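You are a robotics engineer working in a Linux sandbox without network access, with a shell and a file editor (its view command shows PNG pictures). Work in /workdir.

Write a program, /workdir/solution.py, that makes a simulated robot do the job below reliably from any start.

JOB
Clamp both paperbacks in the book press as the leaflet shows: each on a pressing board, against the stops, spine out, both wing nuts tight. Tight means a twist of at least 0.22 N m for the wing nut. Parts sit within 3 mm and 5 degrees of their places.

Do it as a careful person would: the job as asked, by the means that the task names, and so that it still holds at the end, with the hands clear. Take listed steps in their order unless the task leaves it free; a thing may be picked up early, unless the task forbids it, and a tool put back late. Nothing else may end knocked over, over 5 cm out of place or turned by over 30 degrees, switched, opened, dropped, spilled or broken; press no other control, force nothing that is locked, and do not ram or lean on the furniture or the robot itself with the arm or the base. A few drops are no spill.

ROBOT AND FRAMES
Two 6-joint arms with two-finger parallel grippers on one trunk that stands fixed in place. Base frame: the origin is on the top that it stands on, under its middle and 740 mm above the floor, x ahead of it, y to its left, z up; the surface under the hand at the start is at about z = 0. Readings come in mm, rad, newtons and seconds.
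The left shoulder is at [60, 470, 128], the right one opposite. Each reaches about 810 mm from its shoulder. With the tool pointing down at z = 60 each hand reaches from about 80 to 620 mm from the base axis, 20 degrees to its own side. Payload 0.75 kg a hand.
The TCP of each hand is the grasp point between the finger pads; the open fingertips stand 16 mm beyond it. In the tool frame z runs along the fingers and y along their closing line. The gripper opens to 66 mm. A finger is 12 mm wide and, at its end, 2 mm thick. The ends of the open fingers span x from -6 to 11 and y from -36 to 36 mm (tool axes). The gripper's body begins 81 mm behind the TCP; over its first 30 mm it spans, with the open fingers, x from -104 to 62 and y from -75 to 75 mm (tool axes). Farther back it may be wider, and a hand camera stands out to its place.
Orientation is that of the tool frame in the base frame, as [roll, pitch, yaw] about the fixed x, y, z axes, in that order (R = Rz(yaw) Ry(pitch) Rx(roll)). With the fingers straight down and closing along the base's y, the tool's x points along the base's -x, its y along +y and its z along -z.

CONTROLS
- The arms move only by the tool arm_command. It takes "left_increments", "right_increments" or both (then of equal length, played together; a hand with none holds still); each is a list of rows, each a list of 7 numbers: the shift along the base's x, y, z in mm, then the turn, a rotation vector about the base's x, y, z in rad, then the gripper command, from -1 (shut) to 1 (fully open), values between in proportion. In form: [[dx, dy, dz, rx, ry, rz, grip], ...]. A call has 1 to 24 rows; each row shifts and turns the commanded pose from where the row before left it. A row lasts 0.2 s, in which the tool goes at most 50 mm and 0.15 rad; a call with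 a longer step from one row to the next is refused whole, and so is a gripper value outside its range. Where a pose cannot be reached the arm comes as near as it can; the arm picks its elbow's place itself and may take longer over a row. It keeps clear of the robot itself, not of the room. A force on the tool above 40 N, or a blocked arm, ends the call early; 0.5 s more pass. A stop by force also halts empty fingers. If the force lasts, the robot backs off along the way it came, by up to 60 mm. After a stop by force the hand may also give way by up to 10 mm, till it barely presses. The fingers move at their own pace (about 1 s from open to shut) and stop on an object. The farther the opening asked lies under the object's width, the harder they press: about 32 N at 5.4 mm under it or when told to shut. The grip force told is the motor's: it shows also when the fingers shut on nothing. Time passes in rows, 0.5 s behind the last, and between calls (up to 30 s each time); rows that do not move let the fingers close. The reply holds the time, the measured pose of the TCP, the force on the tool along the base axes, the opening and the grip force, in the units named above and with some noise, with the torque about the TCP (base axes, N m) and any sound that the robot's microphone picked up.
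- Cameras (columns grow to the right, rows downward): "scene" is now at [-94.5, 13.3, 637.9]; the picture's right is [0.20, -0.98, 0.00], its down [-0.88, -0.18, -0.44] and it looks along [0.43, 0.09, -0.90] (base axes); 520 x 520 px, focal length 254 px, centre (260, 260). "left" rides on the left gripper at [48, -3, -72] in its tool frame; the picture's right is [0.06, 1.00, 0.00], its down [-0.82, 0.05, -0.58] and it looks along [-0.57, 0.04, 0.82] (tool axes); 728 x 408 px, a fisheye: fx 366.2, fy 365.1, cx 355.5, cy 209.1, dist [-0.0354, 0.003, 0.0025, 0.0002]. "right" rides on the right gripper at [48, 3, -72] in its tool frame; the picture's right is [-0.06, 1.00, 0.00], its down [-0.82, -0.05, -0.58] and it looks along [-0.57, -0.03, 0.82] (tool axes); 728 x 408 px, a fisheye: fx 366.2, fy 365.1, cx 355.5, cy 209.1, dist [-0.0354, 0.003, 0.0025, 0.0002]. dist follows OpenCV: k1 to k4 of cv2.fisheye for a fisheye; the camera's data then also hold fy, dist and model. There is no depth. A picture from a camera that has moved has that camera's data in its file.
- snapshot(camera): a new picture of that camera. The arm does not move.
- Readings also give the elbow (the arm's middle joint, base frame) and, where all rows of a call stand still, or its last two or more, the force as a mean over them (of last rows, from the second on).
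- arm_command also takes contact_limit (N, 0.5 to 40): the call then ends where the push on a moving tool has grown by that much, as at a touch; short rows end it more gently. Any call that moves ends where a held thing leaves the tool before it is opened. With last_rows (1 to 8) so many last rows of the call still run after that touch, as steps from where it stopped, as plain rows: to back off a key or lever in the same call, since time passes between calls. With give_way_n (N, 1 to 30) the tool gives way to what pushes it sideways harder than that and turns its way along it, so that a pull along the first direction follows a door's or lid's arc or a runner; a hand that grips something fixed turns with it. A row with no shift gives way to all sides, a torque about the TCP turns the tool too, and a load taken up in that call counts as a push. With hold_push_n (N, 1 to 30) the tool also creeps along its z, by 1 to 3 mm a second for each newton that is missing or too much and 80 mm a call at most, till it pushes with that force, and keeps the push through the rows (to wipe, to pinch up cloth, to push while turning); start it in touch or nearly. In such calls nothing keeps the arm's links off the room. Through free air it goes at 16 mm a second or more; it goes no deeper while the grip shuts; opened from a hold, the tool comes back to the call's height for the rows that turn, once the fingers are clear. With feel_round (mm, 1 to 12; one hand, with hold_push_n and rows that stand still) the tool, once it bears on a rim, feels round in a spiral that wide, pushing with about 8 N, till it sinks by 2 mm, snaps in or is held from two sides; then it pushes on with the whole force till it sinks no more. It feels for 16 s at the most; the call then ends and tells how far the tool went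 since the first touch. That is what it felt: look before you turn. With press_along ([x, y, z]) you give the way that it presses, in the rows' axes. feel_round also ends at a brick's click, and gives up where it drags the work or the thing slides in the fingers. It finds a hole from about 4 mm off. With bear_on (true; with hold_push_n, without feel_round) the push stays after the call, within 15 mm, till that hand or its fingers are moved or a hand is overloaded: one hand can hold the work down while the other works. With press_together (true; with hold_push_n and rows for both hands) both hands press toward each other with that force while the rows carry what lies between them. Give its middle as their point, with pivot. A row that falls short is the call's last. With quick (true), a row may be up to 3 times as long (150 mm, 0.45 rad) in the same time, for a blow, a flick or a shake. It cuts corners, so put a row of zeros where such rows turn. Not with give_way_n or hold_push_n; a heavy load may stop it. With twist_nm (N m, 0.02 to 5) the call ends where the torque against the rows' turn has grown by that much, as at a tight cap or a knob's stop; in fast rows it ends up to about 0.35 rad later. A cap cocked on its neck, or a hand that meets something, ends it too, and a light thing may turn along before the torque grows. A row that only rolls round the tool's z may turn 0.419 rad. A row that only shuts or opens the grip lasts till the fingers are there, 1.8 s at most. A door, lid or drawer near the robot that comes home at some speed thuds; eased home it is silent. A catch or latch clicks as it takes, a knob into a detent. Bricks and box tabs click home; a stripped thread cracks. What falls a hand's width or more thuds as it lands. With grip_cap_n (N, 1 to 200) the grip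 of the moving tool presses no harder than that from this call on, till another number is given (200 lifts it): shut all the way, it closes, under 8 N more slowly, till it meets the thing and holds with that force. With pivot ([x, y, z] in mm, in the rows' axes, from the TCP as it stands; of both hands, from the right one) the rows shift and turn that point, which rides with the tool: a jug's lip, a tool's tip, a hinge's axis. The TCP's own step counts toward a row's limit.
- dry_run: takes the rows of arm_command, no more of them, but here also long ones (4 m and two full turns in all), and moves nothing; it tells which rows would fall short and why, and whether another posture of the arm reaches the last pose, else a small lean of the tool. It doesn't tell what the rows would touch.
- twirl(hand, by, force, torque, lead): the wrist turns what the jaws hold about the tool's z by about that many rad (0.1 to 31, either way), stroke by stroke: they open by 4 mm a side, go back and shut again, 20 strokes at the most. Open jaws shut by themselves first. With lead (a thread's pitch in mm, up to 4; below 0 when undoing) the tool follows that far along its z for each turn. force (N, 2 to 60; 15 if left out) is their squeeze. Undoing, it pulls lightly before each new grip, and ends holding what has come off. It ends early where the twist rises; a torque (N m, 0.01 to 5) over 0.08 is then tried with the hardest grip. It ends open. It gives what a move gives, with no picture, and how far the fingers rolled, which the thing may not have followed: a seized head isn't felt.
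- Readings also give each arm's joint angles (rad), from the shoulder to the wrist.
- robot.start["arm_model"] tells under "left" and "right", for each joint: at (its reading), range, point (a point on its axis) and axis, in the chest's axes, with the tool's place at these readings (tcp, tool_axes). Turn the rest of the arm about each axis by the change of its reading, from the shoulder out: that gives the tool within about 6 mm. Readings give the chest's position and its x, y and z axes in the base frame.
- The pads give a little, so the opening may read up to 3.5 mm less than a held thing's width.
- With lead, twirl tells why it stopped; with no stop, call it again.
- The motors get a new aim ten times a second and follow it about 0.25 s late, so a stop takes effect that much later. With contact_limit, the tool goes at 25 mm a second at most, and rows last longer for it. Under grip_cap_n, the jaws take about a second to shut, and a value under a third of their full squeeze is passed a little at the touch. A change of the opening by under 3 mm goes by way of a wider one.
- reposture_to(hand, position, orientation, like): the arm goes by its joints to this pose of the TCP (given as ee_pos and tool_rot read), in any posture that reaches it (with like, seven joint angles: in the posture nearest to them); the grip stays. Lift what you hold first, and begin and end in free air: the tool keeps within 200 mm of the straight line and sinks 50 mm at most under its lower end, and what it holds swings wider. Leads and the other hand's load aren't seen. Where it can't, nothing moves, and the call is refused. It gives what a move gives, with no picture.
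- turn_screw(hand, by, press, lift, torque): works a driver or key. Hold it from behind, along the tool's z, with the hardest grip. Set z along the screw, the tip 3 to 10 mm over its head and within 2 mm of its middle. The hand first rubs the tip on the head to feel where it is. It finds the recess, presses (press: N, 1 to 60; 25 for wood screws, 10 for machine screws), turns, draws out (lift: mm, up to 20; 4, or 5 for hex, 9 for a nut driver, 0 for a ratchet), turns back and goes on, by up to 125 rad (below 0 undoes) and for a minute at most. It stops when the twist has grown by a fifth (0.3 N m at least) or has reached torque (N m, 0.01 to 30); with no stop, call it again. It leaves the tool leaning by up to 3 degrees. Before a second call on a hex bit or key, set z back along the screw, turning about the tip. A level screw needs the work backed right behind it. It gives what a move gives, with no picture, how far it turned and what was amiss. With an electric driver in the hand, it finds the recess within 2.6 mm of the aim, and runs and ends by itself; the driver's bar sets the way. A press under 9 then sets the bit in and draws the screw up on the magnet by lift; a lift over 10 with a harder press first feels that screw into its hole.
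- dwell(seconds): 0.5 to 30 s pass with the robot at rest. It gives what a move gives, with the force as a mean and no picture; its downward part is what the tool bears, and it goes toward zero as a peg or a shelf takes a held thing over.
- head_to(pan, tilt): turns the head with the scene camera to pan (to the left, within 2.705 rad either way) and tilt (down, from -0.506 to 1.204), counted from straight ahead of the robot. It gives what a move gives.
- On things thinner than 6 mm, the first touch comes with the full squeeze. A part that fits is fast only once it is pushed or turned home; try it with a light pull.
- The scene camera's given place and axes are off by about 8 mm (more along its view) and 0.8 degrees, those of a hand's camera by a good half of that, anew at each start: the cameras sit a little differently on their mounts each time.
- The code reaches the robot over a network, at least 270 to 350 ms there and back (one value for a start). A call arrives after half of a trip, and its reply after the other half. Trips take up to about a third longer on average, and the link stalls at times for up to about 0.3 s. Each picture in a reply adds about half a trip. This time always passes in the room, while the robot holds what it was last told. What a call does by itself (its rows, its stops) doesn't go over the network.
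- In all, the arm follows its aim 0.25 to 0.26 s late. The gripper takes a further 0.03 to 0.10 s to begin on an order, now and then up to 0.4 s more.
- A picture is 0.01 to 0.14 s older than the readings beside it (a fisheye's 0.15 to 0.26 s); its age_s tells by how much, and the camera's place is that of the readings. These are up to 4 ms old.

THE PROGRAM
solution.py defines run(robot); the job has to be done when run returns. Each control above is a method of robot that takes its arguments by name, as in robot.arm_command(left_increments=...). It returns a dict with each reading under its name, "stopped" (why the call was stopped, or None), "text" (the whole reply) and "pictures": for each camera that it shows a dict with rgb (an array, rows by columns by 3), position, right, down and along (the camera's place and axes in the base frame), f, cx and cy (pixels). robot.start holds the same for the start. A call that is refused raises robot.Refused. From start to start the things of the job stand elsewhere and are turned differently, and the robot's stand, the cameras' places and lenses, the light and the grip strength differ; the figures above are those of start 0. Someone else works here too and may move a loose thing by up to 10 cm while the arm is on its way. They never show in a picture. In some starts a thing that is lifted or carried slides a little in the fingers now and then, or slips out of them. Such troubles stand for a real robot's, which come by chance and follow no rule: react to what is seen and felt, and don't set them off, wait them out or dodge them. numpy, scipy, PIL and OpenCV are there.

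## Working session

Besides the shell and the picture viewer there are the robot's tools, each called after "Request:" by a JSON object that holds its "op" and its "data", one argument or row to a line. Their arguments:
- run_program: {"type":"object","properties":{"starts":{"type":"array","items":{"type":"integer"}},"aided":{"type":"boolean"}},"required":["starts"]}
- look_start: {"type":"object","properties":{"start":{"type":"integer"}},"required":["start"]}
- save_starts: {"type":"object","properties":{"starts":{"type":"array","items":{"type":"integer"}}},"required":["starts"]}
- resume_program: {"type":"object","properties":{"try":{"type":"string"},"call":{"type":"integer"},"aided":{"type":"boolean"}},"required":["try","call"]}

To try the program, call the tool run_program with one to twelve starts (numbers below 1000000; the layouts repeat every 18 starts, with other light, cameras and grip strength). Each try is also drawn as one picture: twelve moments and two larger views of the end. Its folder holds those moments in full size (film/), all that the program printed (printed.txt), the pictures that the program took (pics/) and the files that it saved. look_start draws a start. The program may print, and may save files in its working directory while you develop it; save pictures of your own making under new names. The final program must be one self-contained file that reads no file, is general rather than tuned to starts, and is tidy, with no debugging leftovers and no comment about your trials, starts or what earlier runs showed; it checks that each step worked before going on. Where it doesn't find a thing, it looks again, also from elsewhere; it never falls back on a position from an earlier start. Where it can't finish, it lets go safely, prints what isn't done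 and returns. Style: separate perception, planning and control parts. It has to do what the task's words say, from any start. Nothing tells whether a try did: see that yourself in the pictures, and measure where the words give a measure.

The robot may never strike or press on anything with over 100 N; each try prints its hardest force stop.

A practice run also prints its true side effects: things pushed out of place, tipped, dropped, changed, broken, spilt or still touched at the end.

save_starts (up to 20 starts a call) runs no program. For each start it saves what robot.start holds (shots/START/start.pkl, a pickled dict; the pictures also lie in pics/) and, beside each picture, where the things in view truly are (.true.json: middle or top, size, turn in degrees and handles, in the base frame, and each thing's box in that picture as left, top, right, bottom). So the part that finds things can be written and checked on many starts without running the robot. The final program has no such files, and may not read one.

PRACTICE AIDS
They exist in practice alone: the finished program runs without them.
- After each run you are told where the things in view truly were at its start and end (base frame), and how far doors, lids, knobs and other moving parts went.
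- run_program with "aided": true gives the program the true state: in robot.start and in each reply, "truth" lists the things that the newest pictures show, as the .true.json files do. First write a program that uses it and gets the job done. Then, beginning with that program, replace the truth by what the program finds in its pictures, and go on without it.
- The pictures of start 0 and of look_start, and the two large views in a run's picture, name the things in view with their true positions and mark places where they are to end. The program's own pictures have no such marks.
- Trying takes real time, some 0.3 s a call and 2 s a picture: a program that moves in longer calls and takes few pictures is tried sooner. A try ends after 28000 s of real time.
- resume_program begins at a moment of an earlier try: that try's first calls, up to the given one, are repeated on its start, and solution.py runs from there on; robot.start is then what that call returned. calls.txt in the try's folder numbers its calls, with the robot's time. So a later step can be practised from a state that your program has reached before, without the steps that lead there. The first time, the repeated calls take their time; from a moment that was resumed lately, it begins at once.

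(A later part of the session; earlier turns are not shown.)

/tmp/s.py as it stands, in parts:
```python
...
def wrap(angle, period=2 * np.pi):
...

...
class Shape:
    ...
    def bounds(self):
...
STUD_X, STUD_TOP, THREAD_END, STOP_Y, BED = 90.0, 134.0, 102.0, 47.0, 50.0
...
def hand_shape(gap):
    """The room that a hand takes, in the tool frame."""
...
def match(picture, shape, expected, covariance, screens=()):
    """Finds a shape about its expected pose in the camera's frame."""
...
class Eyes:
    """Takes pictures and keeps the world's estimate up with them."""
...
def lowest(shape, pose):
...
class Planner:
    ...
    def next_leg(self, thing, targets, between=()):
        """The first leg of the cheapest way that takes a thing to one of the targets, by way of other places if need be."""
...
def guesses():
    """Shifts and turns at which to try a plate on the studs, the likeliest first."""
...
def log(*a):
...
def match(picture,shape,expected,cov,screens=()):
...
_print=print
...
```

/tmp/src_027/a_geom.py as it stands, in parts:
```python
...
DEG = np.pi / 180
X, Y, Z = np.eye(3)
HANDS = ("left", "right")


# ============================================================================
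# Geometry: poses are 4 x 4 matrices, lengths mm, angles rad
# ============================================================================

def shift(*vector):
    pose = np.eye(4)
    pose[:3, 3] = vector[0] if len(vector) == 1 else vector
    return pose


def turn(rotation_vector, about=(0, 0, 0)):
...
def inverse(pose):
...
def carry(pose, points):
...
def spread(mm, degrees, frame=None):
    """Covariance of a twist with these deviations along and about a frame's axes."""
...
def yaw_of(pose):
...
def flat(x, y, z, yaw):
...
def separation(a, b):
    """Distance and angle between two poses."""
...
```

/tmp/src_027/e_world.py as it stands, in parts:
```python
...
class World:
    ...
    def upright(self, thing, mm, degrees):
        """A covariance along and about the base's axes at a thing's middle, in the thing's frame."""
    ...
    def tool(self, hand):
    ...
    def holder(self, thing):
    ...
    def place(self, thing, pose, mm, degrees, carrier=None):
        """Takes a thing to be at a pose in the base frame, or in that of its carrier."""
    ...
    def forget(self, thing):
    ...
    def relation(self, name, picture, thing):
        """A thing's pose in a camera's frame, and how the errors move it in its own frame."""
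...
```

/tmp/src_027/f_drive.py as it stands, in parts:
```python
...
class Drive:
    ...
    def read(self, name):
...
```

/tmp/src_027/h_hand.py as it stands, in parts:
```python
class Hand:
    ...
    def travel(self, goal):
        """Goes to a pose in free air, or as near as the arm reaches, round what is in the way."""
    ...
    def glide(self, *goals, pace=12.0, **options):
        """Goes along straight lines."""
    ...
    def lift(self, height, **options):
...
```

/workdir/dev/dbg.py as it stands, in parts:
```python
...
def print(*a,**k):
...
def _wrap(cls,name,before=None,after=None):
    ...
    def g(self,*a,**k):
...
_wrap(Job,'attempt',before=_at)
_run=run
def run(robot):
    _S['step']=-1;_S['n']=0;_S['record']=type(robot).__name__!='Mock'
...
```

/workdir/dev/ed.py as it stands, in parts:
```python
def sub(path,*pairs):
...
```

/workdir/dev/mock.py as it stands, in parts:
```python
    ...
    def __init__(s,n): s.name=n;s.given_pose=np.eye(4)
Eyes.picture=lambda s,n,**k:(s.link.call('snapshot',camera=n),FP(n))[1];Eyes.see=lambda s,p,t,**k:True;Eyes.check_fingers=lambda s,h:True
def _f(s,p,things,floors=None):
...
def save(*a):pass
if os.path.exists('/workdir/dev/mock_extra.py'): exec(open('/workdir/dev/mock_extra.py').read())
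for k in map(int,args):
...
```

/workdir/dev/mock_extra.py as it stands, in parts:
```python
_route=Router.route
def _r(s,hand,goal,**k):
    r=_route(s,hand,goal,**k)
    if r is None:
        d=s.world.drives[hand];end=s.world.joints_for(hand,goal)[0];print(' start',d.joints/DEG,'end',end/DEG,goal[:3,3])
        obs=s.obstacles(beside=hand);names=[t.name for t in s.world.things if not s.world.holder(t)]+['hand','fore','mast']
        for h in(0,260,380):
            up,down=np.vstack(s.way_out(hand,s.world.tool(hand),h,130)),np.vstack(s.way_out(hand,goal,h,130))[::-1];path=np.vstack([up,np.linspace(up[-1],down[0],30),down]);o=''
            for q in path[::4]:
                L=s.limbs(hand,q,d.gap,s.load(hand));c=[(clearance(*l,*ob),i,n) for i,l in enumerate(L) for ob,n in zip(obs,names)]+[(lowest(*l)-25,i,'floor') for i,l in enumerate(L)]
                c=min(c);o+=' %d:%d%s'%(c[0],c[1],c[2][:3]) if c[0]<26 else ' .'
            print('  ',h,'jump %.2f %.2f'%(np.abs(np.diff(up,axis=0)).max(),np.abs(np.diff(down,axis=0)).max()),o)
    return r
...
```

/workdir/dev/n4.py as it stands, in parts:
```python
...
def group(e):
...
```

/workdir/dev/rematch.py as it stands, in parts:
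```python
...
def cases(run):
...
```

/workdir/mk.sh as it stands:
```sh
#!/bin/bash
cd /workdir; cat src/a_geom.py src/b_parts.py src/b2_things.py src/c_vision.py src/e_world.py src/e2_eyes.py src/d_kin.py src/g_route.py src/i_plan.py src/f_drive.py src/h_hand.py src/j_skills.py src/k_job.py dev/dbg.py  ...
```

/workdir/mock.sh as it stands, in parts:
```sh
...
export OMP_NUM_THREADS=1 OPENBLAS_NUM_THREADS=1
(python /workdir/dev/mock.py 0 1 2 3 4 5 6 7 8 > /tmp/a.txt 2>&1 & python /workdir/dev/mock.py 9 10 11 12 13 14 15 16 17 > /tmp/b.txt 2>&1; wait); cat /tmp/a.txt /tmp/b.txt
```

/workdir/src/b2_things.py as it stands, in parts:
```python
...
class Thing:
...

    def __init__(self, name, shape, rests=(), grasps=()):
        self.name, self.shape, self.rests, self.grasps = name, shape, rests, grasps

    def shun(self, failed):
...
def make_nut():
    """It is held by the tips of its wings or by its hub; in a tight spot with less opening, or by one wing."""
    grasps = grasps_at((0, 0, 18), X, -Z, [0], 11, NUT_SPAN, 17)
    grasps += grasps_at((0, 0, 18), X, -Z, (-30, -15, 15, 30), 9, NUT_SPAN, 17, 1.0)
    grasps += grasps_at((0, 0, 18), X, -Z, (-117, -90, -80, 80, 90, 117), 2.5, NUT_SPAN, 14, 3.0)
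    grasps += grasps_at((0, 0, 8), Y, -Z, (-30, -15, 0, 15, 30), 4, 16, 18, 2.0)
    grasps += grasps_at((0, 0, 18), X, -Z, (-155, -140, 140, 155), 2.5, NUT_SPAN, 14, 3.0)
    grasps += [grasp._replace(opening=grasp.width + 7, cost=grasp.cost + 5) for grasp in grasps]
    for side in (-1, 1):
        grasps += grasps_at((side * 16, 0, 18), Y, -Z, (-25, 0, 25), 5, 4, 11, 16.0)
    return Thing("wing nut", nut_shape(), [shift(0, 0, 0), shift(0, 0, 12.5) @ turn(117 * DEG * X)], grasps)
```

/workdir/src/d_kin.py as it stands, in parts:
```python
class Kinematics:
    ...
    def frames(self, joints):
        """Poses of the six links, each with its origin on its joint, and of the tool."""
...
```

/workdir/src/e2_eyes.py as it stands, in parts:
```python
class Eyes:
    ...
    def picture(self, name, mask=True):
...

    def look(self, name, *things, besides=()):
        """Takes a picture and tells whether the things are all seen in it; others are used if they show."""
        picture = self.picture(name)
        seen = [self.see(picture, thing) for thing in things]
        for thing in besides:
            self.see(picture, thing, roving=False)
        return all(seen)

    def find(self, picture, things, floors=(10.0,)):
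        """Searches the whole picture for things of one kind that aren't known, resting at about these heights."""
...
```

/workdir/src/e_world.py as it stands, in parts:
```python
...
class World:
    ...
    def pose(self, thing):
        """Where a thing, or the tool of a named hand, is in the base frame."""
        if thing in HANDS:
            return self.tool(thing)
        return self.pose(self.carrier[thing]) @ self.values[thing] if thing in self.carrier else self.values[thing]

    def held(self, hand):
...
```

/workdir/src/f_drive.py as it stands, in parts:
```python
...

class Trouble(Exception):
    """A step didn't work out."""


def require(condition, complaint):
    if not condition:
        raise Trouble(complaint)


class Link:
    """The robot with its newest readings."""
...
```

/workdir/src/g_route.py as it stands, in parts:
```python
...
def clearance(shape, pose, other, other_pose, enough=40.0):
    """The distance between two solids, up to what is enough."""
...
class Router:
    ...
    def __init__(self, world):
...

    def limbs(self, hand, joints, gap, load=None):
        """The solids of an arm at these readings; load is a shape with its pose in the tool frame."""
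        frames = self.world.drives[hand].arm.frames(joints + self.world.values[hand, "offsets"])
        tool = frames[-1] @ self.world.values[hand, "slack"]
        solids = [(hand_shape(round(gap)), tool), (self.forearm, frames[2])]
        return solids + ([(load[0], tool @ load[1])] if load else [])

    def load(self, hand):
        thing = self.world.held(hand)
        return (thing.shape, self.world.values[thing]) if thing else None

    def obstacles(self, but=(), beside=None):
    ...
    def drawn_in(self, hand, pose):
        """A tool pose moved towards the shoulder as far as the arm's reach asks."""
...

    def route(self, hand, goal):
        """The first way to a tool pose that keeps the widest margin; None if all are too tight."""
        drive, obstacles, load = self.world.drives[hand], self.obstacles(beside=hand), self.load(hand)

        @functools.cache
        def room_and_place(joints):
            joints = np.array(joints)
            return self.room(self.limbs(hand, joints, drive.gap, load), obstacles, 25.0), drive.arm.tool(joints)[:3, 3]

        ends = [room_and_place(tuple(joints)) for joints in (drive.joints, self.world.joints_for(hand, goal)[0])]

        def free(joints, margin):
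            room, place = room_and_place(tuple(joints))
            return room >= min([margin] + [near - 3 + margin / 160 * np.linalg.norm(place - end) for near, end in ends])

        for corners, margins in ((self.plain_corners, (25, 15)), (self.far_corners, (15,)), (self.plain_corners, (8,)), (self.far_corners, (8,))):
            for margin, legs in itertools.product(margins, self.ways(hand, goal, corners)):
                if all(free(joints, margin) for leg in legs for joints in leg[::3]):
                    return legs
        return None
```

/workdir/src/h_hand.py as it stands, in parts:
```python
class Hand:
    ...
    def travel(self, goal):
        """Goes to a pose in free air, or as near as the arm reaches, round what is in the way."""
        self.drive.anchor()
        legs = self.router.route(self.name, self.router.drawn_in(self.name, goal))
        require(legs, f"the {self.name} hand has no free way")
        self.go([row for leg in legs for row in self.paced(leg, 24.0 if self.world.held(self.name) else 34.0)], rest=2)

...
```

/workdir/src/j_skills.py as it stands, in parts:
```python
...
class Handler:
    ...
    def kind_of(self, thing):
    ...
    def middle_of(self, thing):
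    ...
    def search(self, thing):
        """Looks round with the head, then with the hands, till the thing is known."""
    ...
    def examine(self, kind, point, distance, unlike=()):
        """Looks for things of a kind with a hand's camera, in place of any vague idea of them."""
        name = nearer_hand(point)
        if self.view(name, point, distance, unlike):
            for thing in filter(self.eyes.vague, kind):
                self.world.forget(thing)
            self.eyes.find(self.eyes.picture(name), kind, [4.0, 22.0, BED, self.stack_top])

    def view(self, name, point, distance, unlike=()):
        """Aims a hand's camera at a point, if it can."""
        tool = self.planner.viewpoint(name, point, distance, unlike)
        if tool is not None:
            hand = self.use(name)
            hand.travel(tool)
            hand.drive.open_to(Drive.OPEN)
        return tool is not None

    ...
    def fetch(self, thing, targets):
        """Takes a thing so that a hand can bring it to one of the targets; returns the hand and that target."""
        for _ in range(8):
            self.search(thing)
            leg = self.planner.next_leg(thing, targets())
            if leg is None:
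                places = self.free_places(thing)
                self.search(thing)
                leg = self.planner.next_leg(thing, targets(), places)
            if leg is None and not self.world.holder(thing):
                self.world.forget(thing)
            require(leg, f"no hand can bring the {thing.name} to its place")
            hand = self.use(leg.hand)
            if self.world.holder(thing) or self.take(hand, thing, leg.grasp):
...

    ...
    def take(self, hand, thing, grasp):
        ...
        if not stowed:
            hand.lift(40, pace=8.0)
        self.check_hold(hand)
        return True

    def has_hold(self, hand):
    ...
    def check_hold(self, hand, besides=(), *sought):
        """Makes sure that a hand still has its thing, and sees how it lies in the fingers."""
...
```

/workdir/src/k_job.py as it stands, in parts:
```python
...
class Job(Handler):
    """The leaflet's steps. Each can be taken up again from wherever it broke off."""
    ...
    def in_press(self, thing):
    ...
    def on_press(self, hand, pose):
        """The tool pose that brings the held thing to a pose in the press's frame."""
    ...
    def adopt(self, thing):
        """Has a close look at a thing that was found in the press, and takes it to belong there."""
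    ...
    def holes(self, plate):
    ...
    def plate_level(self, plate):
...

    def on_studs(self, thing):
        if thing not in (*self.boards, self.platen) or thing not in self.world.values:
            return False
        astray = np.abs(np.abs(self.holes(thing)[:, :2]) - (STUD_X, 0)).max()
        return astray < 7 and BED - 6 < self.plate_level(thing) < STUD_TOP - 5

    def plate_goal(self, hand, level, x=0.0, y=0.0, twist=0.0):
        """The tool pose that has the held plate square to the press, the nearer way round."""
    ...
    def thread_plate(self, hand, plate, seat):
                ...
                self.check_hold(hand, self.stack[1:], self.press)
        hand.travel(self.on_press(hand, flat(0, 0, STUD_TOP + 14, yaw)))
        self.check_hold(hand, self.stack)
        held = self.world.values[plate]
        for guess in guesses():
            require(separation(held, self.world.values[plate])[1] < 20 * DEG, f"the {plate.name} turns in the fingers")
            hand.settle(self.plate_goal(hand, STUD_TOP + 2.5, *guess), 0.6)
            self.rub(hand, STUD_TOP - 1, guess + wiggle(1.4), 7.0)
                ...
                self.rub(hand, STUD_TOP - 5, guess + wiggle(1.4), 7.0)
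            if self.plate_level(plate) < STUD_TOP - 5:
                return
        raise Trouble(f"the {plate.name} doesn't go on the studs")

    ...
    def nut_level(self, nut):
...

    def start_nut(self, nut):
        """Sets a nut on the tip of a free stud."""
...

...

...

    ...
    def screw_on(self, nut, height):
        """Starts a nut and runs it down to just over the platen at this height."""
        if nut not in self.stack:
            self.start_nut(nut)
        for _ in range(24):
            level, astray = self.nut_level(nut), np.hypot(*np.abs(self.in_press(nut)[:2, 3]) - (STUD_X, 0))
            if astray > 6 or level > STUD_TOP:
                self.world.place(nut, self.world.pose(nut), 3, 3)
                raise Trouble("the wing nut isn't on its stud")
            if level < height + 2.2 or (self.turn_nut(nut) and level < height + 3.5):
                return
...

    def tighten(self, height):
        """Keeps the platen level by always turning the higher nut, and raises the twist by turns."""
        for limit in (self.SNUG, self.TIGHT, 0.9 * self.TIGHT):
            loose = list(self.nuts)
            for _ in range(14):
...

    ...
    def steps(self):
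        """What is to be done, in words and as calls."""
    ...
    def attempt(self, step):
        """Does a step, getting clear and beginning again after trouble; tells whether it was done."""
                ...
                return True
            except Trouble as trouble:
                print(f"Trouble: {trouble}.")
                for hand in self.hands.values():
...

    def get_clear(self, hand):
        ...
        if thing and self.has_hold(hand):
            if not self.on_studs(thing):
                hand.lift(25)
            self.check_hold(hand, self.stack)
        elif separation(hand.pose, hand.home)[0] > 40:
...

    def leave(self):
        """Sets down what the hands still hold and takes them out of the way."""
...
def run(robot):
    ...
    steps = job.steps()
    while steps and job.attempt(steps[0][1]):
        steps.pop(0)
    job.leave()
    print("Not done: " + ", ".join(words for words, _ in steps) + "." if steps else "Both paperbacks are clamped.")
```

```bash
cd /workdir && cp -r src /tmp/src_028 && cat > /tmp/e1.py <<'E'
exec(open('/workdir/dev/ed.py').read())
sub('src/g_route.py',
'''    def limbs(self, hand, joints, gap, load=None):
        """The solids of an arm at these readings; load is a shape with its pose in the tool frame."""
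''','''    def limbs(self, hand, joints, gap, load=()):
        """The solids of an arm at these readings; load holds shapes with their poses in the tool frame."""
''',
'''        solids = [(hand_shape(round(gap)), tool), (self.forearm, frames[2])]
        return solids + ([(load[0], tool @ load[1])] if load else [])

    def load(self, hand):
        thing = self.world.held(hand)
        return (thing.shape, self.world.values[thing]) if thing else None
''','''        return [(hand_shape(round(gap)), tool), (self.forearm, frames[2])] + [(shape, tool @ pose) for shape, pose in load]

    def load(self, hand, droop=0.0):
        """The held thing in the tool frame; if it is held far from its middle, also as it would hang after drooping."""
        thing = self.world.held(hand)
        if not thing:
            return []
        pose = self.world.values[thing]
        overhang = carry(pose, thing.shape.bounds.mean(0))[0]
        angles = {0.0, -droop * np.sign(overhang) * (abs(overhang) > 60)}
        return [(thing.shape, turn(angle * Y) @ pose) for angle in angles]
''',
'''    def route(self, hand, goal):
        """The first way to a tool pose that keeps the widest margin; None if all are too tight."""
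        drive, obstacles, load = self.world.drives[hand], self.obstacles(beside=hand), self.load(hand)
''','''    def route(self, hand, goal, droop=0.0):
        """The first way to a tool pose that keeps the widest margin; None if all are too tight."""
        drive, obstacles, load = self.world.drives[hand], self.obstacles(beside=hand), self.load(hand, droop)
''')
sub('src/h_hand.py',
'''        legs = self.router.route(self.name, self.router.drawn_in(self.name, goal))
''','''        goal = self.router.drawn_in(self.name, goal)
        legs = self.router.route(self.name, goal, 15 * DEG) or self.router.route(self.name, goal)
''')
sub('src/e_world.py',
'''        if thing in HANDS:
            return self.tool(thing)
        return self.pose''','''        if thing in HANDS:
            return self.tool(thing)
        require(thing in self.values, f"the {thing.name} is lost from sight")
        return self.pose''')
sub('src/f_drive.py','''class Trouble(Exception):
    """A step didn't work out."""


def require(condition, complaint):
    if not condition:
        raise Trouble(complaint)


''','')
sub('src/a_geom.py','''HANDS = ("left", "right")

''','''HANDS = ("left", "right")


class Trouble(Exception):
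    """A step didn't work out."""


def require(condition, complaint):
    if not condition:
        raise Trouble(complaint)

''')
sub('src/e2_eyes.py',
'''    def look(self, name, *things, besides=()):''',
'''    def see_turn(self, picture, nut):
        """Finds how far a nut on its stud is turned, if the picture shows it at another turn than expected."""
        world, screens = self.world, self.screens(picture, [nut])
        expected, _ = world.relation(picture.name, picture, nut)
        doubt = spread((2, 2, 1), (1, 1, 10))
        fits = [match(picture, nut.shape, expected @ turn(angle * Z), doubt, screens) for angle in np.arange(6) * 30 * DEG]
        best = max(fits, key=lambda fit: (fit.good, fit.share))
        if best.good and best.share > max(fits[0].share + 0.1, 0.7):
            world.values[nut] = world.values[nut] @ turn(yaw_of(inverse(expected) @ best.pose) * Z)
            world.doubt(nut, world.upright(nut, (0, 0, 0.3), (0, 0, 5)))

    def look(self, name, *things, besides=()):''',
'''        picture = self.picture(name)
        seen =''','''        picture = self.picture(name)
        for thing in things:
            if thing.spins and thing in self.world.carrier and not self.world.holder(thing):
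                self.see_turn(picture, thing)
        seen =''')
sub('src/b2_things.py',
'''    def __init__(self, name, shape, rests=(), grasps=()):
        self.name, self.shape, self.rests, self.grasps = name, shape, rests, grasps
''','''    def __init__(self, name, shape, rests=(), grasps=(), spins=False):
        self.name, self.shape, self.rests, self.grasps, self.spins = name, shape, rests, grasps, spins
''',
'''turn(117 * DEG * X)], grasps)''','''turn(117 * DEG * X)], grasps, spins=True)''')
sub('src/j_skills.py',
'''            self.eyes.find(self.eyes.picture(name), kind, [4.0, 22.0, BED, self.stack_top])
''','''            at_press = self.press in self.world.values and np.hypot(*(point - self.middle_of(self.press))[:2]) < 130
            self.eyes.find(self.eyes.picture(name), kind, [4.0, 22.0, *np.arange(BED, STUD_TOP + 1, 14)[:7 if at_press else 1]])
''',
'''        for _ in range(8):
            self.search(thing)
            leg = self.planner.next_leg(thing, targets())
''','''        for _ in range(8):
            self.search(thing)
            leg = self.planner.next_leg(thing, targets())
''',
'''                self.world.forget(thing)
            require(leg, f"no hand''','''                self.find_anew(thing)
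            require(leg, f"no hand''',
'''    def view(self, name, point, distance, unlike=()):''','''    def find_anew(self, thing):
        """Gives up what is known of a thing and looks for it from close by."""
        point = self.middle_of(thing)
        self.world.forget(thing)
        self.examine(self.kind_of(thing), point, 260)

    def view(self, name, point, distance, unlike=()):''',
'''            hand.lift(40, pace=8.0)
        self.check_hold(hand)
        return True
''','''            self.raise_clear(hand, 40)
        self.check_hold(hand)
        return True

    def raise_clear(self, hand, least):
        """Lifts the held thing by at least so much, and over the studs if it is among them."""
        thing = self.world.held(hand.name)
        pose, press = self.world.pose(thing), self.world.pose(self.press)
        among = np.hypot(*(pose - press)[:2, 3]) < 130 and clearance(thing.shape, pose, self.press.shape, press) < 10
        hand.lift(max(least, among * (STUD_TOP + 10 - lowest(thing.shape, pose))), pace=8.0)
''')
sub('src/k_job.py',
'''    def on_studs(self, thing):
        if thing not in (*self.boards, self.platen) or thing not in self.world.values:
            return False
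        astray = np.abs(np.abs(self.holes(thing)[:, :2]) - (STUD_X, 0)).max()
        return astray < 7 and BED - 6 < self.plate_level(thing) < STUD_TOP - 5
''','''    def over_studs(self, plate):
        return np.abs(np.abs(self.holes(plate)[:, :2]) - (STUD_X, 0)).max() < 7

    def on_studs(self, thing):
        known = thing in (*self.boards, self.platen) and thing in self.world.values
        return known and self.over_studs(thing) and BED - 6 < self.plate_level(thing) < STUD_TOP - 5
''',
'''        hand.travel(self.on_press(hand, flat(0, 0, STUD_TOP + 14, yaw)))
        self.check_hold(hand, self.stack)
        held = self.world.values[plate]
        for guess in guesses():
            require(separation(held, self.world.values[plate])[1] < 20 * DEG, f"the {plate.name} turns in the fingers")
''','''        hand.travel(self.on_press(hand, flat(0, 0, STUD_TOP + (14 if plate is self.platen else 55), yaw)))
        self.check_hold(hand, self.stack)
        hand.glide(self.plate_goal(hand, STUD_TOP + 14))
        self.check_hold(hand, self.stack)
        held = self.world.values[plate]
        for guess in guesses():
            require(separation(held, self.world.values[plate])[1] < 20 * DEG, f"the {plate.name} turns in the fingers")
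            if not self.over_studs(plate):
                self.raise_clear(hand, 0)
''',
'''            if self.plate_level(plate) < STUD_TOP - 5:
                return
        raise''','''            if self.on_studs(plate):
                return
        raise''',
'''            if not self.on_studs(thing):
                hand.lift(25)
''','''            if not self.on_studs(thing):
                self.raise_clear(hand, 25)
''',
'''    def start_nut(self, nut):''','''    def on_a_stud(self, nut):
        astray = np.hypot(*np.abs(self.in_press(nut)[:2, 3]) - (STUD_X, 0))
        return not self.world.holder(nut) and astray < 6 and self.stack_top - 8 < self.nut_level(nut) < STUD_TOP

    def start_nut(self, nut):''',
'''        if nut not in self.stack:
            self.start_nut(nut)
        for _ in range(24):
            level, astray = self.nut_level(nut), np.hypot(*np.abs(self.in_press(nut)[:2, 3]) - (STUD_X, 0))
            if astray > 6 or level > STUD_TOP:
                self.world.place(nut, self.world.pose(nut), 3, 3)
                raise Trouble("the wing nut isn't on its stud")
''','''        self.search(nut)
        if nut not in self.stack:
            self.adopt(nut) if self.on_a_stud(nut) else self.start_nut(nut)
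        for _ in range(24):
            if not self.on_a_stud(nut):
                self.world.place(nut, self.world.pose(nut), 3, 3)
                raise Trouble("the wing nut isn't on its stud")
            level = self.nut_level(nut)
''',
'''        for limit in (self.SNUG, self.TIGHT, 0.9 * self.TIGHT):
''','''        for nut in self.nuts:
            if nut not in self.stack:
                self.screw_on(nut, height)
        for limit in (self.SNUG, self.TIGHT, 0.9 * self.TIGHT):
''')
sub('src/k_job.py','''            self.adopt(nut) if self.on_a_stud(nut) else self.start_nut(nut)
''','''            if self.on_a_stud(nut):
                self.adopt(nut)
            else:
                self.start_nut(nut)
''')
E
python /tmp/e1.py && cat mk.sh && cat dev/rematch.py | head -40 && cat dev/rd.py
```

```text
#!/bin/bash
cd /workdir; cat src/a_geom.py src/b_parts.py src/b2_things.py src/c_vision.py src/e_world.py src/e2_eyes.py src/d_kin.py src/g_route.py src/i_plan.py src/f_drive.py src/h_hand.py src/j_skills.py src/k_job.py dev/dbg.py "$@" > solution.py; python -m py_compile solution.py
import os,sys,glob,json;exec(open('/workdir/dev/rd.py').read())
os.makedirs('/tmp/w',exist_ok=True);os.chdir('/tmp/w');exec(open('/workdir/solution.py').read());match=_match
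from PIL import Image
SH={'press':press_shape(),'pressing board':make_board().shape,'platen':platen_shape(),'green paperback':book_shape('green'),'pink paperback':book_shape('pink'),'wing nut':nut_shape()}
def cases(run):
    R='/workdir/runs/'+run;P=[f for f in sorted(glob.glob(R+'/pics/*.png'),key=lambda f:int(os.path.basename(f).split('_')[0])) if not os.path.basename(f).startswith('000')]
    for m in rd(R+'/matches.pkl'):
        if m['what'] is None: continue
        f=P[m['k']-1];assert m['name'] in os.path.basename(f);d=json.load(open(f[:-4]+'.json'));d=d.get('camera',d) if isinstance(d.get('camera'),dict) else d;d['rgb']=np.array(Image.open(f).convert('RGB'))
        p=Picture(d,m['white']);p.clear=np.float32(np.unpackbits(m['clear'])[:p.clear.size].reshape(p.clear.shape));p.name=m['name'];p.n=m['n'];sc=[]
        for b,T in m['screens']: s=Shape();s.boxes=b;sc.append((s,T))
        yield m,p,SH[m['what']],sc
if __name__=='__main__':
  for run in sys.argv[1:]:
    t=time.time();n=0;A=[]
    for m,p,sh,sc in cases(run):
        f=match(p,sh,m['expected'],m['cov'],sc);mid=shift(sh.bounds.mean(0));n+=1;A.append((m['share'],f.share))
        d0,d1=(tw(inverse(m['expected']@mid)@T@mid) for T in(m['pose'],f.pose))
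        if abs(f.share-m['share'])>.06 or np.abs(d0-d1).max()>1.5: print(m['n'],m['name'],m['what'][:8],'%d %.2f'%(m['count'],m['share']),d0,'-> %d %.2f'%(f.count,f.share),d1)
    print(run,n,np.mean(A,0).round(3).tolist(),'%.2f s each'%((time.time()-t)/n))
import pickle,numpy as np
np.set_printoptions(suppress=True,precision=2,linewidth=200)
def rd(p):
    f=open(p,'rb');o=[]
    while True:
        try:o.append(pickle.load(f))
        except EOFError:return o
```

```bash
cd /workdir && ./mk.sh && cat > dev/n7.py <<'E'
import sys;runs=sys.argv[1:];__name__='x'
exec(open('/workdir/dev/rematch.py').read())
import re
for run in runs:
    ins={int(m.group(1)) for l in open('/workdir/runs/'+run+'/log.txt') for m in [re.match(r'\[ *(\d+)\] INSPECT wing nut',l)] if m}
    if run.endswith('62'): ins|={662,856,864,872,876,879}
    done=set();A=[];t=time.time()
    for m,p,sh,sc in cases(run):
        if m['what']!='wing nut' or m['n'] not in ins or m['n'] in done: continue
        done.add(m['n'])
        fits=[match(p,sh,m['expected']@turn(a*Z),spread((2,2,1),(1,1,10)),sc) for a in np.arange(6)*30*DEG]
        best=max(fits,key=lambda f:(f.good,f.share));y=lambda f:wrap(yaw_of(inverse(m['expected'])@f.pose),np.pi)/DEG
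        other=max([f.share for f in fits if abs(wrap((y(f)-y(best))*DEG,np.pi))>20*DEG],default=0)
        A.append((best.share,other))
        if abs(y(best))>15 or best.share<.72 or other>best.share-.12: _print(run,m['n'],'was %.2f'%m['share'],' '.join('%d:%.2f%s'%(y(f),f.share,'' if f.good else '-') for f in fits))
    _print(run,len(A),np.array2string(np.mean(A,0),precision=2) if A else '','%.1fs each'%((time.time()-t)/max(len(A),1)))
E
export OMP_NUM_THREADS=1 OPENBLAS_NUM_THREADS=1; (timeout 550 python dev/n7.py 028_start62 028_start59 028_start61 028_start65 028_start56 > /tmp/a.txt 2>&1 & timeout 550 python dev/n7.py 028_start57 028_start63 028_start64 028_start66 028_start67 028_start70 > /tmp/b.txt 2>&1; wait); cat /tmp/a.txt /tmp/b.txt | cut -c1-150 | head -90
```

```text
Traceback (most recent call last):
  File "/workdir/dev/n7.py", line 8, in <module>
    for m,p,sh,sc in cases(run):
                     ~~~~~^^^^^
  File "<string>", line 12, in cases
KeyError: 'parts holder'
Traceback (most recent call last):
  File "/workdir/dev/n7.py", line 8, in <module>
    for m,p,sh,sc in cases(run):
                     ~~~~~^^^^^
  File "<string>", line 12, in cases
KeyError: 'parts holder'
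```

```bash
cd /workdir && sed -i "s/'wing nut':nut_shape()}/'wing nut':nut_shape(),'parts holder':rack_shape()}/; s/^def cases(run):/def cases(run,only=None):/; s/if m\['what'\] is None: continue/if m['what'] is None or (only and not only(m)): continue/" dev/rematch.py && sed -i "s/in cases(run):/in cases(run,lambda m:m['what']=='wing nut' and m['n'] in ins and m['n'] not in done):/" dev/n7.py
export OMP_NUM_THREADS=1 OPENBLAS_NUM_THREADS=1; (timeout 550 python dev/n7.py 028_start62 028_start59 028_start61 028_start65 028_start56 > /tmp/a.txt 2>&1 & timeout 550 python dev/n7.py 028_start57 028_start63 028_start64 028_start66 028_start67 028_start70 > /tmp/b.txt 2>&1; wait); cat /tmp/a.txt /tmp/b.txt | cut -c1-150 | head -90
```

```text
028_start62 662 was 0.34 26:0.42- 45:0.73 45:0.72 -82:0.41- -81:0.41- -27:0.40-
028_start62 666 was 0.93 6:0.57 45:0.96 45:0.98 64:0.68 -59:0.41- -27:0.32-
028_start62 765 was 0.78 25:0.80 25:0.76 25:0.79 -86:0.24- -56:0.35- -23:0.38-
028_start62 856 was 0.37 -6:0.49- 23:0.38- 62:0.33- -58:0.81 -58:0.81 -58:0.81
028_start62 860 was 0.58 -4:0.62 7:0.45- 58:0.45- -58:1.00 -57:0.98 -57:1.00
028_start62 864 was 0.31 -4:0.45- 45:0.32- 42:0.37- -54:0.80 -54:0.80 -54:0.81
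028_start62 868 was 0.44 -25:0.58 13:0.47- 53:0.52- -53:0.98 -53:1.00 -53:0.98
028_start62 872 was 0.30 -3:0.43- 37:0.41- 69:0.34- -54:0.87 -54:0.90 -54:0.87
028_start62 876 was 0.53 4:0.52- 11:0.59 70:0.52- -54:1.00 -54:1.00 -54:1.00
028_start62 879 was 0.38 7:0.36- 18:0.51- 40:0.44- -54:0.89 -54:0.88 -54:0.90
028_start62 39 [0.88 0.44] 0.9s each
028_start59 499 was 0.82 -16:0.82 27:0.40- 66:0.42- 83:0.44- -45:0.46- -16:0.83
028_start59 32 [0.87 0.43] 0.9s each
028_start61 467 was 0.70 -11:0.67 36:0.35- 61:0.38- -80:0.39- -65:0.38- -11:0.67
028_start61 34 [0.86 0.42] 0.9s each
028_start65 31 [0.91 0.41] 0.9s each
028_start56 331 was 0.65 -4:0.68 -4:0.68 71:0.37- -87:0.40- -62:0.41- -4:0.67
028_start56 338 was 0.70 -5:0.70 36:0.30- 71:0.48- -86:0.44- -61:0.44- -5:0.70
028_start56 571 was 0.74 -2:0.70 -2:0.70 73:0.41- 81:0.33- -62:0.35- -2:0.71
028_start56 31 [0.84 0.42] 0.9s each
028_start57 32 [0.88 0.41] 0.9s each
028_start63 483 was 0.93 -17:0.93 58:0.41- 75:0.44- -82:0.42- -80:0.41- -17:0.92
028_start63 32 [0.87 0.41] 0.9s each
028_start64 32 [0.86 0.41] 0.9s each
028_start66 346 was 0.70 -3:0.70 -3:0.71 64:0.29- -76:0.29- -62:0.36- -3:0.68
028_start66 32 [0.85 0.39] 0.9s each
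028_start67 359 was 0.70 -7:0.71 -7:0.70 70:0.29- -89:0.30- -61:0.38- -7:0.69
028_start67 477 was 0.67 -6:0.67 41:0.30- 75:0.37- 89:0.40- -65:0.37- -6:0.68
028_start67 32 [0.83 0.39] 0.9s each
028_start70 632 was 0.89 34:0.88 34:0.88 34:0.88 -79:0.45- -59:0.43- -19:0.49-
028_start70 33 [0.87 0.42] 0.9s each
```

```bash
cd /workdir && sed -i 's/max(fits\[0\].share + 0.1, 0.7)/max(fits[0].share + 0.1, 0.62)/' src/e2_eyes.py && ls runs/028_start65 | grep -v "^ov_" | tr '\n' ' '; cat runs/028_start65/printed.txt | cut -c1-300 | head -20; ls runs/028_start65/film runs/028_start65/pics | head -30 | tr '\n' ' '
```

```text
calls.txt drive.pkl film film.png log.txt matches.pkl pics printed.txt solution.py step1.pkl step2.pkl step3.pkl step4.pkl step5.pkl step6.pkl step7.pkl step8.pkl step9.pkl Both paperbacks are clamped.
runs/028_start65/film: 00_0s.png 01_73s.png 02_137s.png 03_216s.png 04_339s.png 05_516s.png 06_709s.png 07_858s.png 08_1060s.png 09_1293s.png 10_1597s.png 11_1896s.png  runs/028_start65/pics: 000_left.json 000_left.png 000_right.json 000_right.png 000_scene.json 000_scene.png 001_left.json 001_left.png 002_right.json 002_right.png 010_scene.json 010_scene.png 013_left.json 013_left.png 017_left.json 
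```

```bash
cd /workdir && cat > /tmp/e2.py <<'E'
exec(open('/workdir/dev/ed.py').read())
sub('src/k_job.py',
'''    while steps and job.attempt(steps[0][1]):
        steps.pop(0)
    job.leave()
''','''    try:
        while steps and job.attempt(steps[0][1]):
            steps.pop(0)
    except Exception as error:
        print(f"Broken off by {error!r}.")
    job.leave()
''',
'''            except Trouble as trouble:
                print(f"Trouble''','''            except (Trouble, np.linalg.LinAlgError) as trouble:
                print(f"Trouble''')
sub('dev/dbg.py',
'''_run=run
''','''_att=Job.attempt
def _a2(j,step):
    try: return _att(j,step)
    except Exception: log('CRASH',traceback.format_exc()[-900:]);raise
Job.attempt=_a2
_wrap(Router,'route',after=lambda s,r,h,g,d=0:(r is None) and log('NOROUTE',h,'%.2f'%d,g[:3,3]))
_run=run
''')
sub('dev/mock_extra.py','def _r(s,hand,goal,**k):\n    r=_route(s,hand,goal,**k)\n    if r is None:','def _r(s,hand,goal,droop=0):\n    r=_route(s,hand,goal,droop)\n    if r is None and droop: _print("(nodroop)",end=" ")\n    elif r is None:')
sub('dev/mock.py','Eyes.check_fingers=lambda s,h:True','Eyes.check_fingers=lambda s,h:True;Eyes.see_turn=lambda *a:None')
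E
python /tmp/e2.py && ./mk.sh && (timeout 570 ./mock.sh >/dev/null; cat /tmp/a.txt /tmp/b.txt | cut -c1-200)
```

```text
pr:L[0] gr:R[3] gr:L[10] pr:L[0] pi:R[3] pi:L[10] pl:R[10] pl:L[3] wi:R[22] l lean 0 wi:R[0] wi:L[0] l lean 0 Both paperbacks are clamped.
start 0 calls 592 rows 3986 62s
pr:L[0] gr:R[4] pr:L[0] pi:R[3] pl:R[3] pl:L[8] wi:R[2] l lean 0 wi:R[2] l lean 0 Both paperbacks are clamped.
start 1 calls 518 rows 3554 64s
pr:L[0] gr:R[3] pr:L[0] pi:R[3] pl:L[7] wi:R[2] l lean 0 wi:R[0] wi:L[0] l lean 0 Both paperbacks are clamped.
start 2 calls 510 rows 3448 56s
pr:L[0] gr:R[3] gr:L[10] pr:L[0] pi:R[3] pi:L[10] pl:R[3] pl:L[8] wi:R[4] l lean 0 wi:R[22] l lean 4 Both paperbacks are clamped.
start 3 calls 553 rows 3765 61s
pr:L[0] gr:R[4] gr:L[10] pr:L[0] pi:R[3] pi:L[10] pl:R[3] pl:L[9] wi:R[22] l lean 0 wi:R[27] wi:L[0] l lean 0 Both paperbacks are clamped.
start 4 calls 585 rows 3935 70s
pr:L[0] gr:R[3] gr:L[10] pr:L[0] pi:R[3] pi:L[10] pl:R[0] wi:R[3] l lean 4 wi:R[22] l lean 16 Both paperbacks are clamped.
start 5 calls 552 rows 3719 48s
pr:L[0] gr:R[2] gr:L[10] pr:L[0] pi:R[2] pi:L[10] pl:R[2] wi:R[1] r lean 0 wi:R[2] l lean 0 Both paperbacks are clamped.
start 6 calls 544 rows 3741 49s
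pr:L[0] gr:R[4] pr:L[0] pi:R[3] pl:R[3] pl:L[4] wi:R[5] l lean 0 wi:R[5] l lean 0 Both paperbacks are clamped.
start 7 calls 513 rows 3513 50s
pr:L[0] gr:R[4] gr:L[3] pr:L[0] pi:R[3] pi:L[10] pl:R[3] pl:L[3] wi:R[5] l lean 8 wi:R[0] wi:L[0] l lean 0 Both paperbacks are clamped.
start 8 calls 586 rows 3884 89s
pr:L[2] gr:R[5] pr:L[0] pi:R[5] pl:R[7] wi:R[0] r lean 0 wi:R[1] wi:L[0] l lean 0 Both paperbacks are clamped.
start 9 calls 518 rows 3544 57s
pr:L[0] gr:R[4] pr:L[0] pi:R[3] pl:R[3] pl:L[5] wi:R[2] l lean 0 wi:R[9] l lean 0 Both paperbacks are clamped.
start 10 calls 532 rows 3637 55s
pr:L[0] gr:R[4] gr:L[10] pr:L[0] pi:R[3] pi:L[10] pl:R[3] pl:L[10] wi:R[5] l lean 0 wi:R[11] l lean 4 Both paperbacks are clamped.
start 11 calls 557 rows 3777 55s
pr:L[0] gr:R[4] gr:L[10] pr:L[0] pi:R[4] pi:L[10] pl:L[0] wi:R[2] l lean 0 wi:R[0] wi:L[4] l lean 4 Both paperbacks are clamped.
start 12 calls 555 rows 3735 68s
pr:L[0] gr:R[3] pr:L[0] pi:R[2] pl:R[3] pl:L[9] wi:R[2] l lean 0 wi:R[10] wi:L[11] l lean 0 Both paperbacks are clamped.
start 13 calls 543 rows 3705 67s
pr:L[2] gr:R[3] gr:L[10] pr:L[0] pi:R[3] pi:L[10] pl:L[0] wi:R[22] l lean 0 wi:R[0] wi:L[0] l lean 0 Both paperbacks are clamped.
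start 14 calls 571 rows 3854 53s
pr:L[0] gr:R[4] pr:L[0] pi:R[3] pl:R[6] wi:R[4] l lean 0 wi:R[0] wi:L[0] l lean 0 Both paperbacks are clamped.
start 15 calls 510 rows 3468 53s
pr:L[0] gr:R[8] pr:L[0] pi:R[6] pl:R[3] pl:L[3] wi:R[2] l lean 0 wi:R[1] wi:L[0] l lean 0 Both paperbacks are clamped.
start 16 calls 564 rows 3700 58s
pr:L[0] gr:R[3] pr:L[0] pi:R[3] pl:R[3] pl:L[5] wi:R[4] l lean 0 wi:R[2] l lean 20 Both paperbacks are clamped.
start 17 calls 549 rows 3855 75s
```

```bash
cd /workdir && tail -3 runs/028_start71/calls.txt | cut -c1-150; cat > /tmp/x.py <<'E'
def run(robot):
    j=load(robot,'/workdir/runs/028_start71/step4.pkl');_S['step']=2;_S['record']=True
    print(j.attempt(j.steps()[3][1]));j.leave()
E
./mk.sh /tmp/x.py
```

```text
214 597.7 s arm_command
215 599.1 s head_to
216 599.3 s snapshot
```

Request:
{"op": "resume_program", "data": {
  "try": "028_start71",
  "call": 216
}}

```text
start 71: the program ran to its end; ended at 780 s after 47 calls; force stops 0; side effects: none; picture: runs/029_start71/film.png
truly, at the start (base frame, mm): press base middle [361.0, 16.0, 67.0], turned -10.0 degrees; pressing board middle [277.0, 266.0, 27.0], turned -57.0 degrees; green paperback middle [410.0, -135.0, 61.0], turned -90.0 degrees; pressing board middle [376.0, 330.0, 27.0], turned -57.0 degrees; pink paperback middle [410.0, -190.0, 61.0], turned -90.0 degrees; press platen middle [267.0, -220.0, 43.0], turned -90.0 degrees; wing nut middle [370.0, -280.0, 20.0], turned -90.0 degrees; wing nut middle [484.0, -269.0, 20.0], turned -136.0 degrees; press parts holder middle [355.0, -220.0, 15.0], turned -90.0 degrees; book press leaflet middle [621.0, 43.0, 133.0], turned -88.0 degrees; board rest middle [326.0, 298.0, 11.0], turned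 -57.0 degrees
truly, at the end (base frame, mm): press base middle [364.0, 6.0, 67.0], turned -4.0 degrees; pressing board middle [363.0, 32.0, 112.0], turned 13.0 degrees; green paperback middle [361.0, 0.0, 69.0], turned -96.0 degrees; pressing board middle [364.0, 6.0, 55.0], turned -4.0 degrees; pink paperback middle [410.0, -190.0, 61.0], turned -90.0 degrees; press platen middle [267.0, -220.0, 43.0], turned -90.0 degrees; wing nut middle [370.0, -280.0, 20.0], turned -90.0 degrees; wing nut middle [484.0, -269.0, 20.0], turned -136.0 degrees; board rest middle [326.0, 298.0, 11.0], turned -57.0 degrees; press parts holder middle [355.0, -220.0, 15.0], turned -90.0 degrees
Trouble: no hand can bring the pressing board to its place.
Trouble: no hand can bring the pressing board to its place.
Trouble: no hand can bring the pressing board to its place.
Trouble: no hand can bring the pressing board to its place.
False
```

```bash
cd /workdir; grep -vE "see scene (pink|platen|wing)" runs/029_start71/log.txt | cut -c1-220 | head -40; ls runs/029_start71/pics | grep png | tr '\n' ' '
```

```text
[  0] left joint diff [-7.  0. -1.  6.  2. -5.]
[  0] right joint diff [-2.  2. -1.  1.  0.  0.]
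[216] STEP 3 fit_plate t 594.7 cpu 1
[216] SAVED step3 call 216
[218]  see scene press OK (428 0.79 0.33) chi 1 d [ 0.4  0.7 -0.1 -0.2  0.2 -0.2] at [360.5   4.8  65.1] yaw -4.5 up [-0.2 -0.  57.3] 
[218] SCAN [('press', [360, 5, 65], -5), ('pink ', [402, -189, 57], 179), ('plate', [261, -221, 43], 89), ('wing ', [370, -285, 9], -87), ('parts', [349, -220, 15], -90), ('leafl', [634, 44, 133], -85), ('press', [464, 4
[218] PLAN pressing board places 0 0.1s None
[220]  see scene press OK (416 0.81 0.33) chi 1 d [ 0.4  0.7 -0.1 -0.2  0.2 -0.2] at [360.5   4.9  65.1] yaw -4.5 up [-0.2 -0.  57.3] 
[220]  see scene pressing board OK (91 0.82 0.58) chi 1 d [12.5 -0.3 12.3 -0.4 -1.1 -0.2] at [455.9  45.   26.7] yaw -168.4 up [ 1.4  1.2 57.3] 
[220] SCAN [('press', [361, 5, 65], -5), ('pink ', [402, -190, 57], 179), ('plate', [261, -221, 43], 89), ('wing ', [370, -286, 8], -87), ('parts', [349, -220, 15], -90), ('leafl', [634, 44, 133], -85), ('press', [456, 4
[220] PLAN pressing board places 470 0.1s None
[224] EXAMINE [('press', [361, 4, 53], -5, np.float64(1.0))]
[224] PRINT Trouble: no hand can bring the pressing board to its place.
[224] CLEAR left at [367.4  92.5 163.3]  F [-10.8  11.4  -4.7] T [ 0.08 -0.09  0.01] gap 65.9 0.2
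[227] CLEAR right at [ 264.3 -496.8  308. ]  F [ 0.7  0.1 -0.1] T [-0.01  0.01  0.01] gap 66.2 0.0
[231]  see scene press OK (428 0.78 0.33) chi 1 d [ 0.4  0.6 -0.1 -0.2  0.2 -0.2] at [360.6   5.   65. ] yaw -4.5 up [-0.1 -0.  57.3] 
[231] SCAN [('press', [361, 5, 65], -5), ('pink ', [402, -190, 57], 179), ('plate', [261, -221, 43], 89), ('wing ', [371, -286, 8], -87), ('parts', [349, -220, 15], -90), ('leafl', [634, 44, 133], -85)]
[233]  see scene press OK (428 0.80 0.33) chi 1 d [ 0.4  0.6 -0.1 -0.2  0.2 -0.2] at [360.6   5.   65. ] yaw -4.6 up [-0.1 -0.  57.3] 
[233] SCAN [('press', [361, 5, 65], -5), ('pink ', [402, -190, 57], 180), ('plate', [261, -221, 43], 89), ('wing ', [371, -286, 8], -87), ('parts', [349, -220, 15], -90), ('leafl', [634, 44, 133], -85)]
[233] PLAN pressing board places 0 0.1s None
[235]  see scene press OK (370 0.86 0.45) chi 1 d [ 0.4  0.6 -0.1 -0.2  0.2 -0.1] at [360.6   5.1  64.9] yaw -4.6 up [-0.1 -0.  57.3] 
[235]  see scene pressing board OK (170 0.89 0.84) chi 0 d [-1.2  0.3 -2.4 -0.   0.8  0.1] at [387.   33.6  79.5] yaw -167.2 up [-6.1 -2.6 56.9] 
[235] SCAN [('press', [361, 5, 65], -5), ('pink ', [402, -190, 57], 180), ('plate', [261, -221, 43], 89), ('wing ', [371, -286, 7], -87), ('parts', [349, -220, 15], -90), ('leafl', [634, 44, 133], -85), ('press', [387, 3
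[235] PLAN pressing board places 470 0.2s None
[237] EXAMINE [('press', [361, 4, 53], -5, np.float64(1.0))]
[237] PRINT Trouble: no hand can bring the pressing board to its place.
[237] CLEAR left at [299.6  82.3 217.6]  F [-9.7 14.3 -5.5] T [ 0.42  0.17 -0.06] gap 65.9 0.1
[240] CLEAR right at [ 264.3 -496.7  308. ]  F [1.  0.2 0.8] T [0. 0. 0.] gap 66.2 0.0
[244]  see scene press OK (428 0.80 0.33) chi 1 d [ 0.3  0.6 -0.1 -0.2  0.1 -0.1] at [360.7   5.1  64.9] yaw -4.6 up [-0.   0.  57.3] 
[244] SCAN [('press', [361, 5, 65], -5), ('pink ', [402, -190, 57], 180), ('plate', [261, -221, 43], 89), ('wing ', [371, -286, 7], -87), ('parts', [349, -220, 15], -90), ('leafl', [634, 44, 133], -85)]
[246]  see scene press OK (429 0.79 0.33) chi 1 d [ 0.3  0.6 -0.1 -0.2  0.2 -0.1] at [360.7   5.2  64.9] yaw -4.6 up [-0.   0.  57.3] 
[246] SCAN [('press', [361, 5, 65], -5), ('pink ', [403, -190, 57], 180), ('plate', [261, -221, 43], 89), ('wing ', [371, -286, 7], -88), ('parts', [349, -220, 15], -90), ('leafl', [634, 44, 133], -85), ('press', [464, 4
[246] PLAN pressing board places 0 0.1s None
[248]  see scene press OK (417 0.82 0.33) chi 1 d [ 0.3  0.5 -0.1 -0.2  0.1 -0.1] at [360.7   5.2  64.9] yaw -4.6 up [-0.   0.  57.3] 
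[248]  see scene pressing board OK (91 0.76 0.59) chi 0 d [-7.4  0.2  7.   0.3  0.5 -0. ] at [459.9  45.7  22.3] yaw 11.7 up [ 1.5  0.7 57.3] 
[248] SCAN [('press', [361, 5, 65], -5), ('pink ', [403, -190, 56], 180), ('plate', [261, -221, 43], 89), ('wing ', [371, -286, 7], -88), ('parts', [349, -220, 15], -90), ('leafl', [634, 44, 133], -85), ('press', [460, 4
[248] PLAN pressing board places 468 0.1s None
[250] EXAMINE [('press', [361, 5, 53], -5, np.float64(1.0))]
[250] PRINT Trouble: no hand can bring the pressing board to its place.
[250] CLEAR left at [370.   94.1 159.3]  F [-9.9 15.8 -3.9] T [ 0.35  0.21 -0.02] gap 65.9 0.2
255_scene.png 257_scene.png 259_scene.png 263_left.png 271_scene.png 273_scene.png 275_scene.png 277_left.png 284_scene.png 286_scene.png 288_scene.png 290_left.png 298_scene.png 300_scene.png 304_scene.png 
```

```bash
cd /workdir && python dev/mont.py /tmp/m.jpg 2 1 0 runs/029_start71/pics/263_left.png runs/029_start71/pics/277_left.png runs/029_start71/pics/290_left.png; ls runs/029_start71/pics | grep png | wc -l; ls runs/029_start71/*.pkl
```

```text
15
runs/029_start71/drive.pkl
runs/029_start71/matches.pkl
runs/029_start71/step3.pkl
runs/029_start71/step4.pkl
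```

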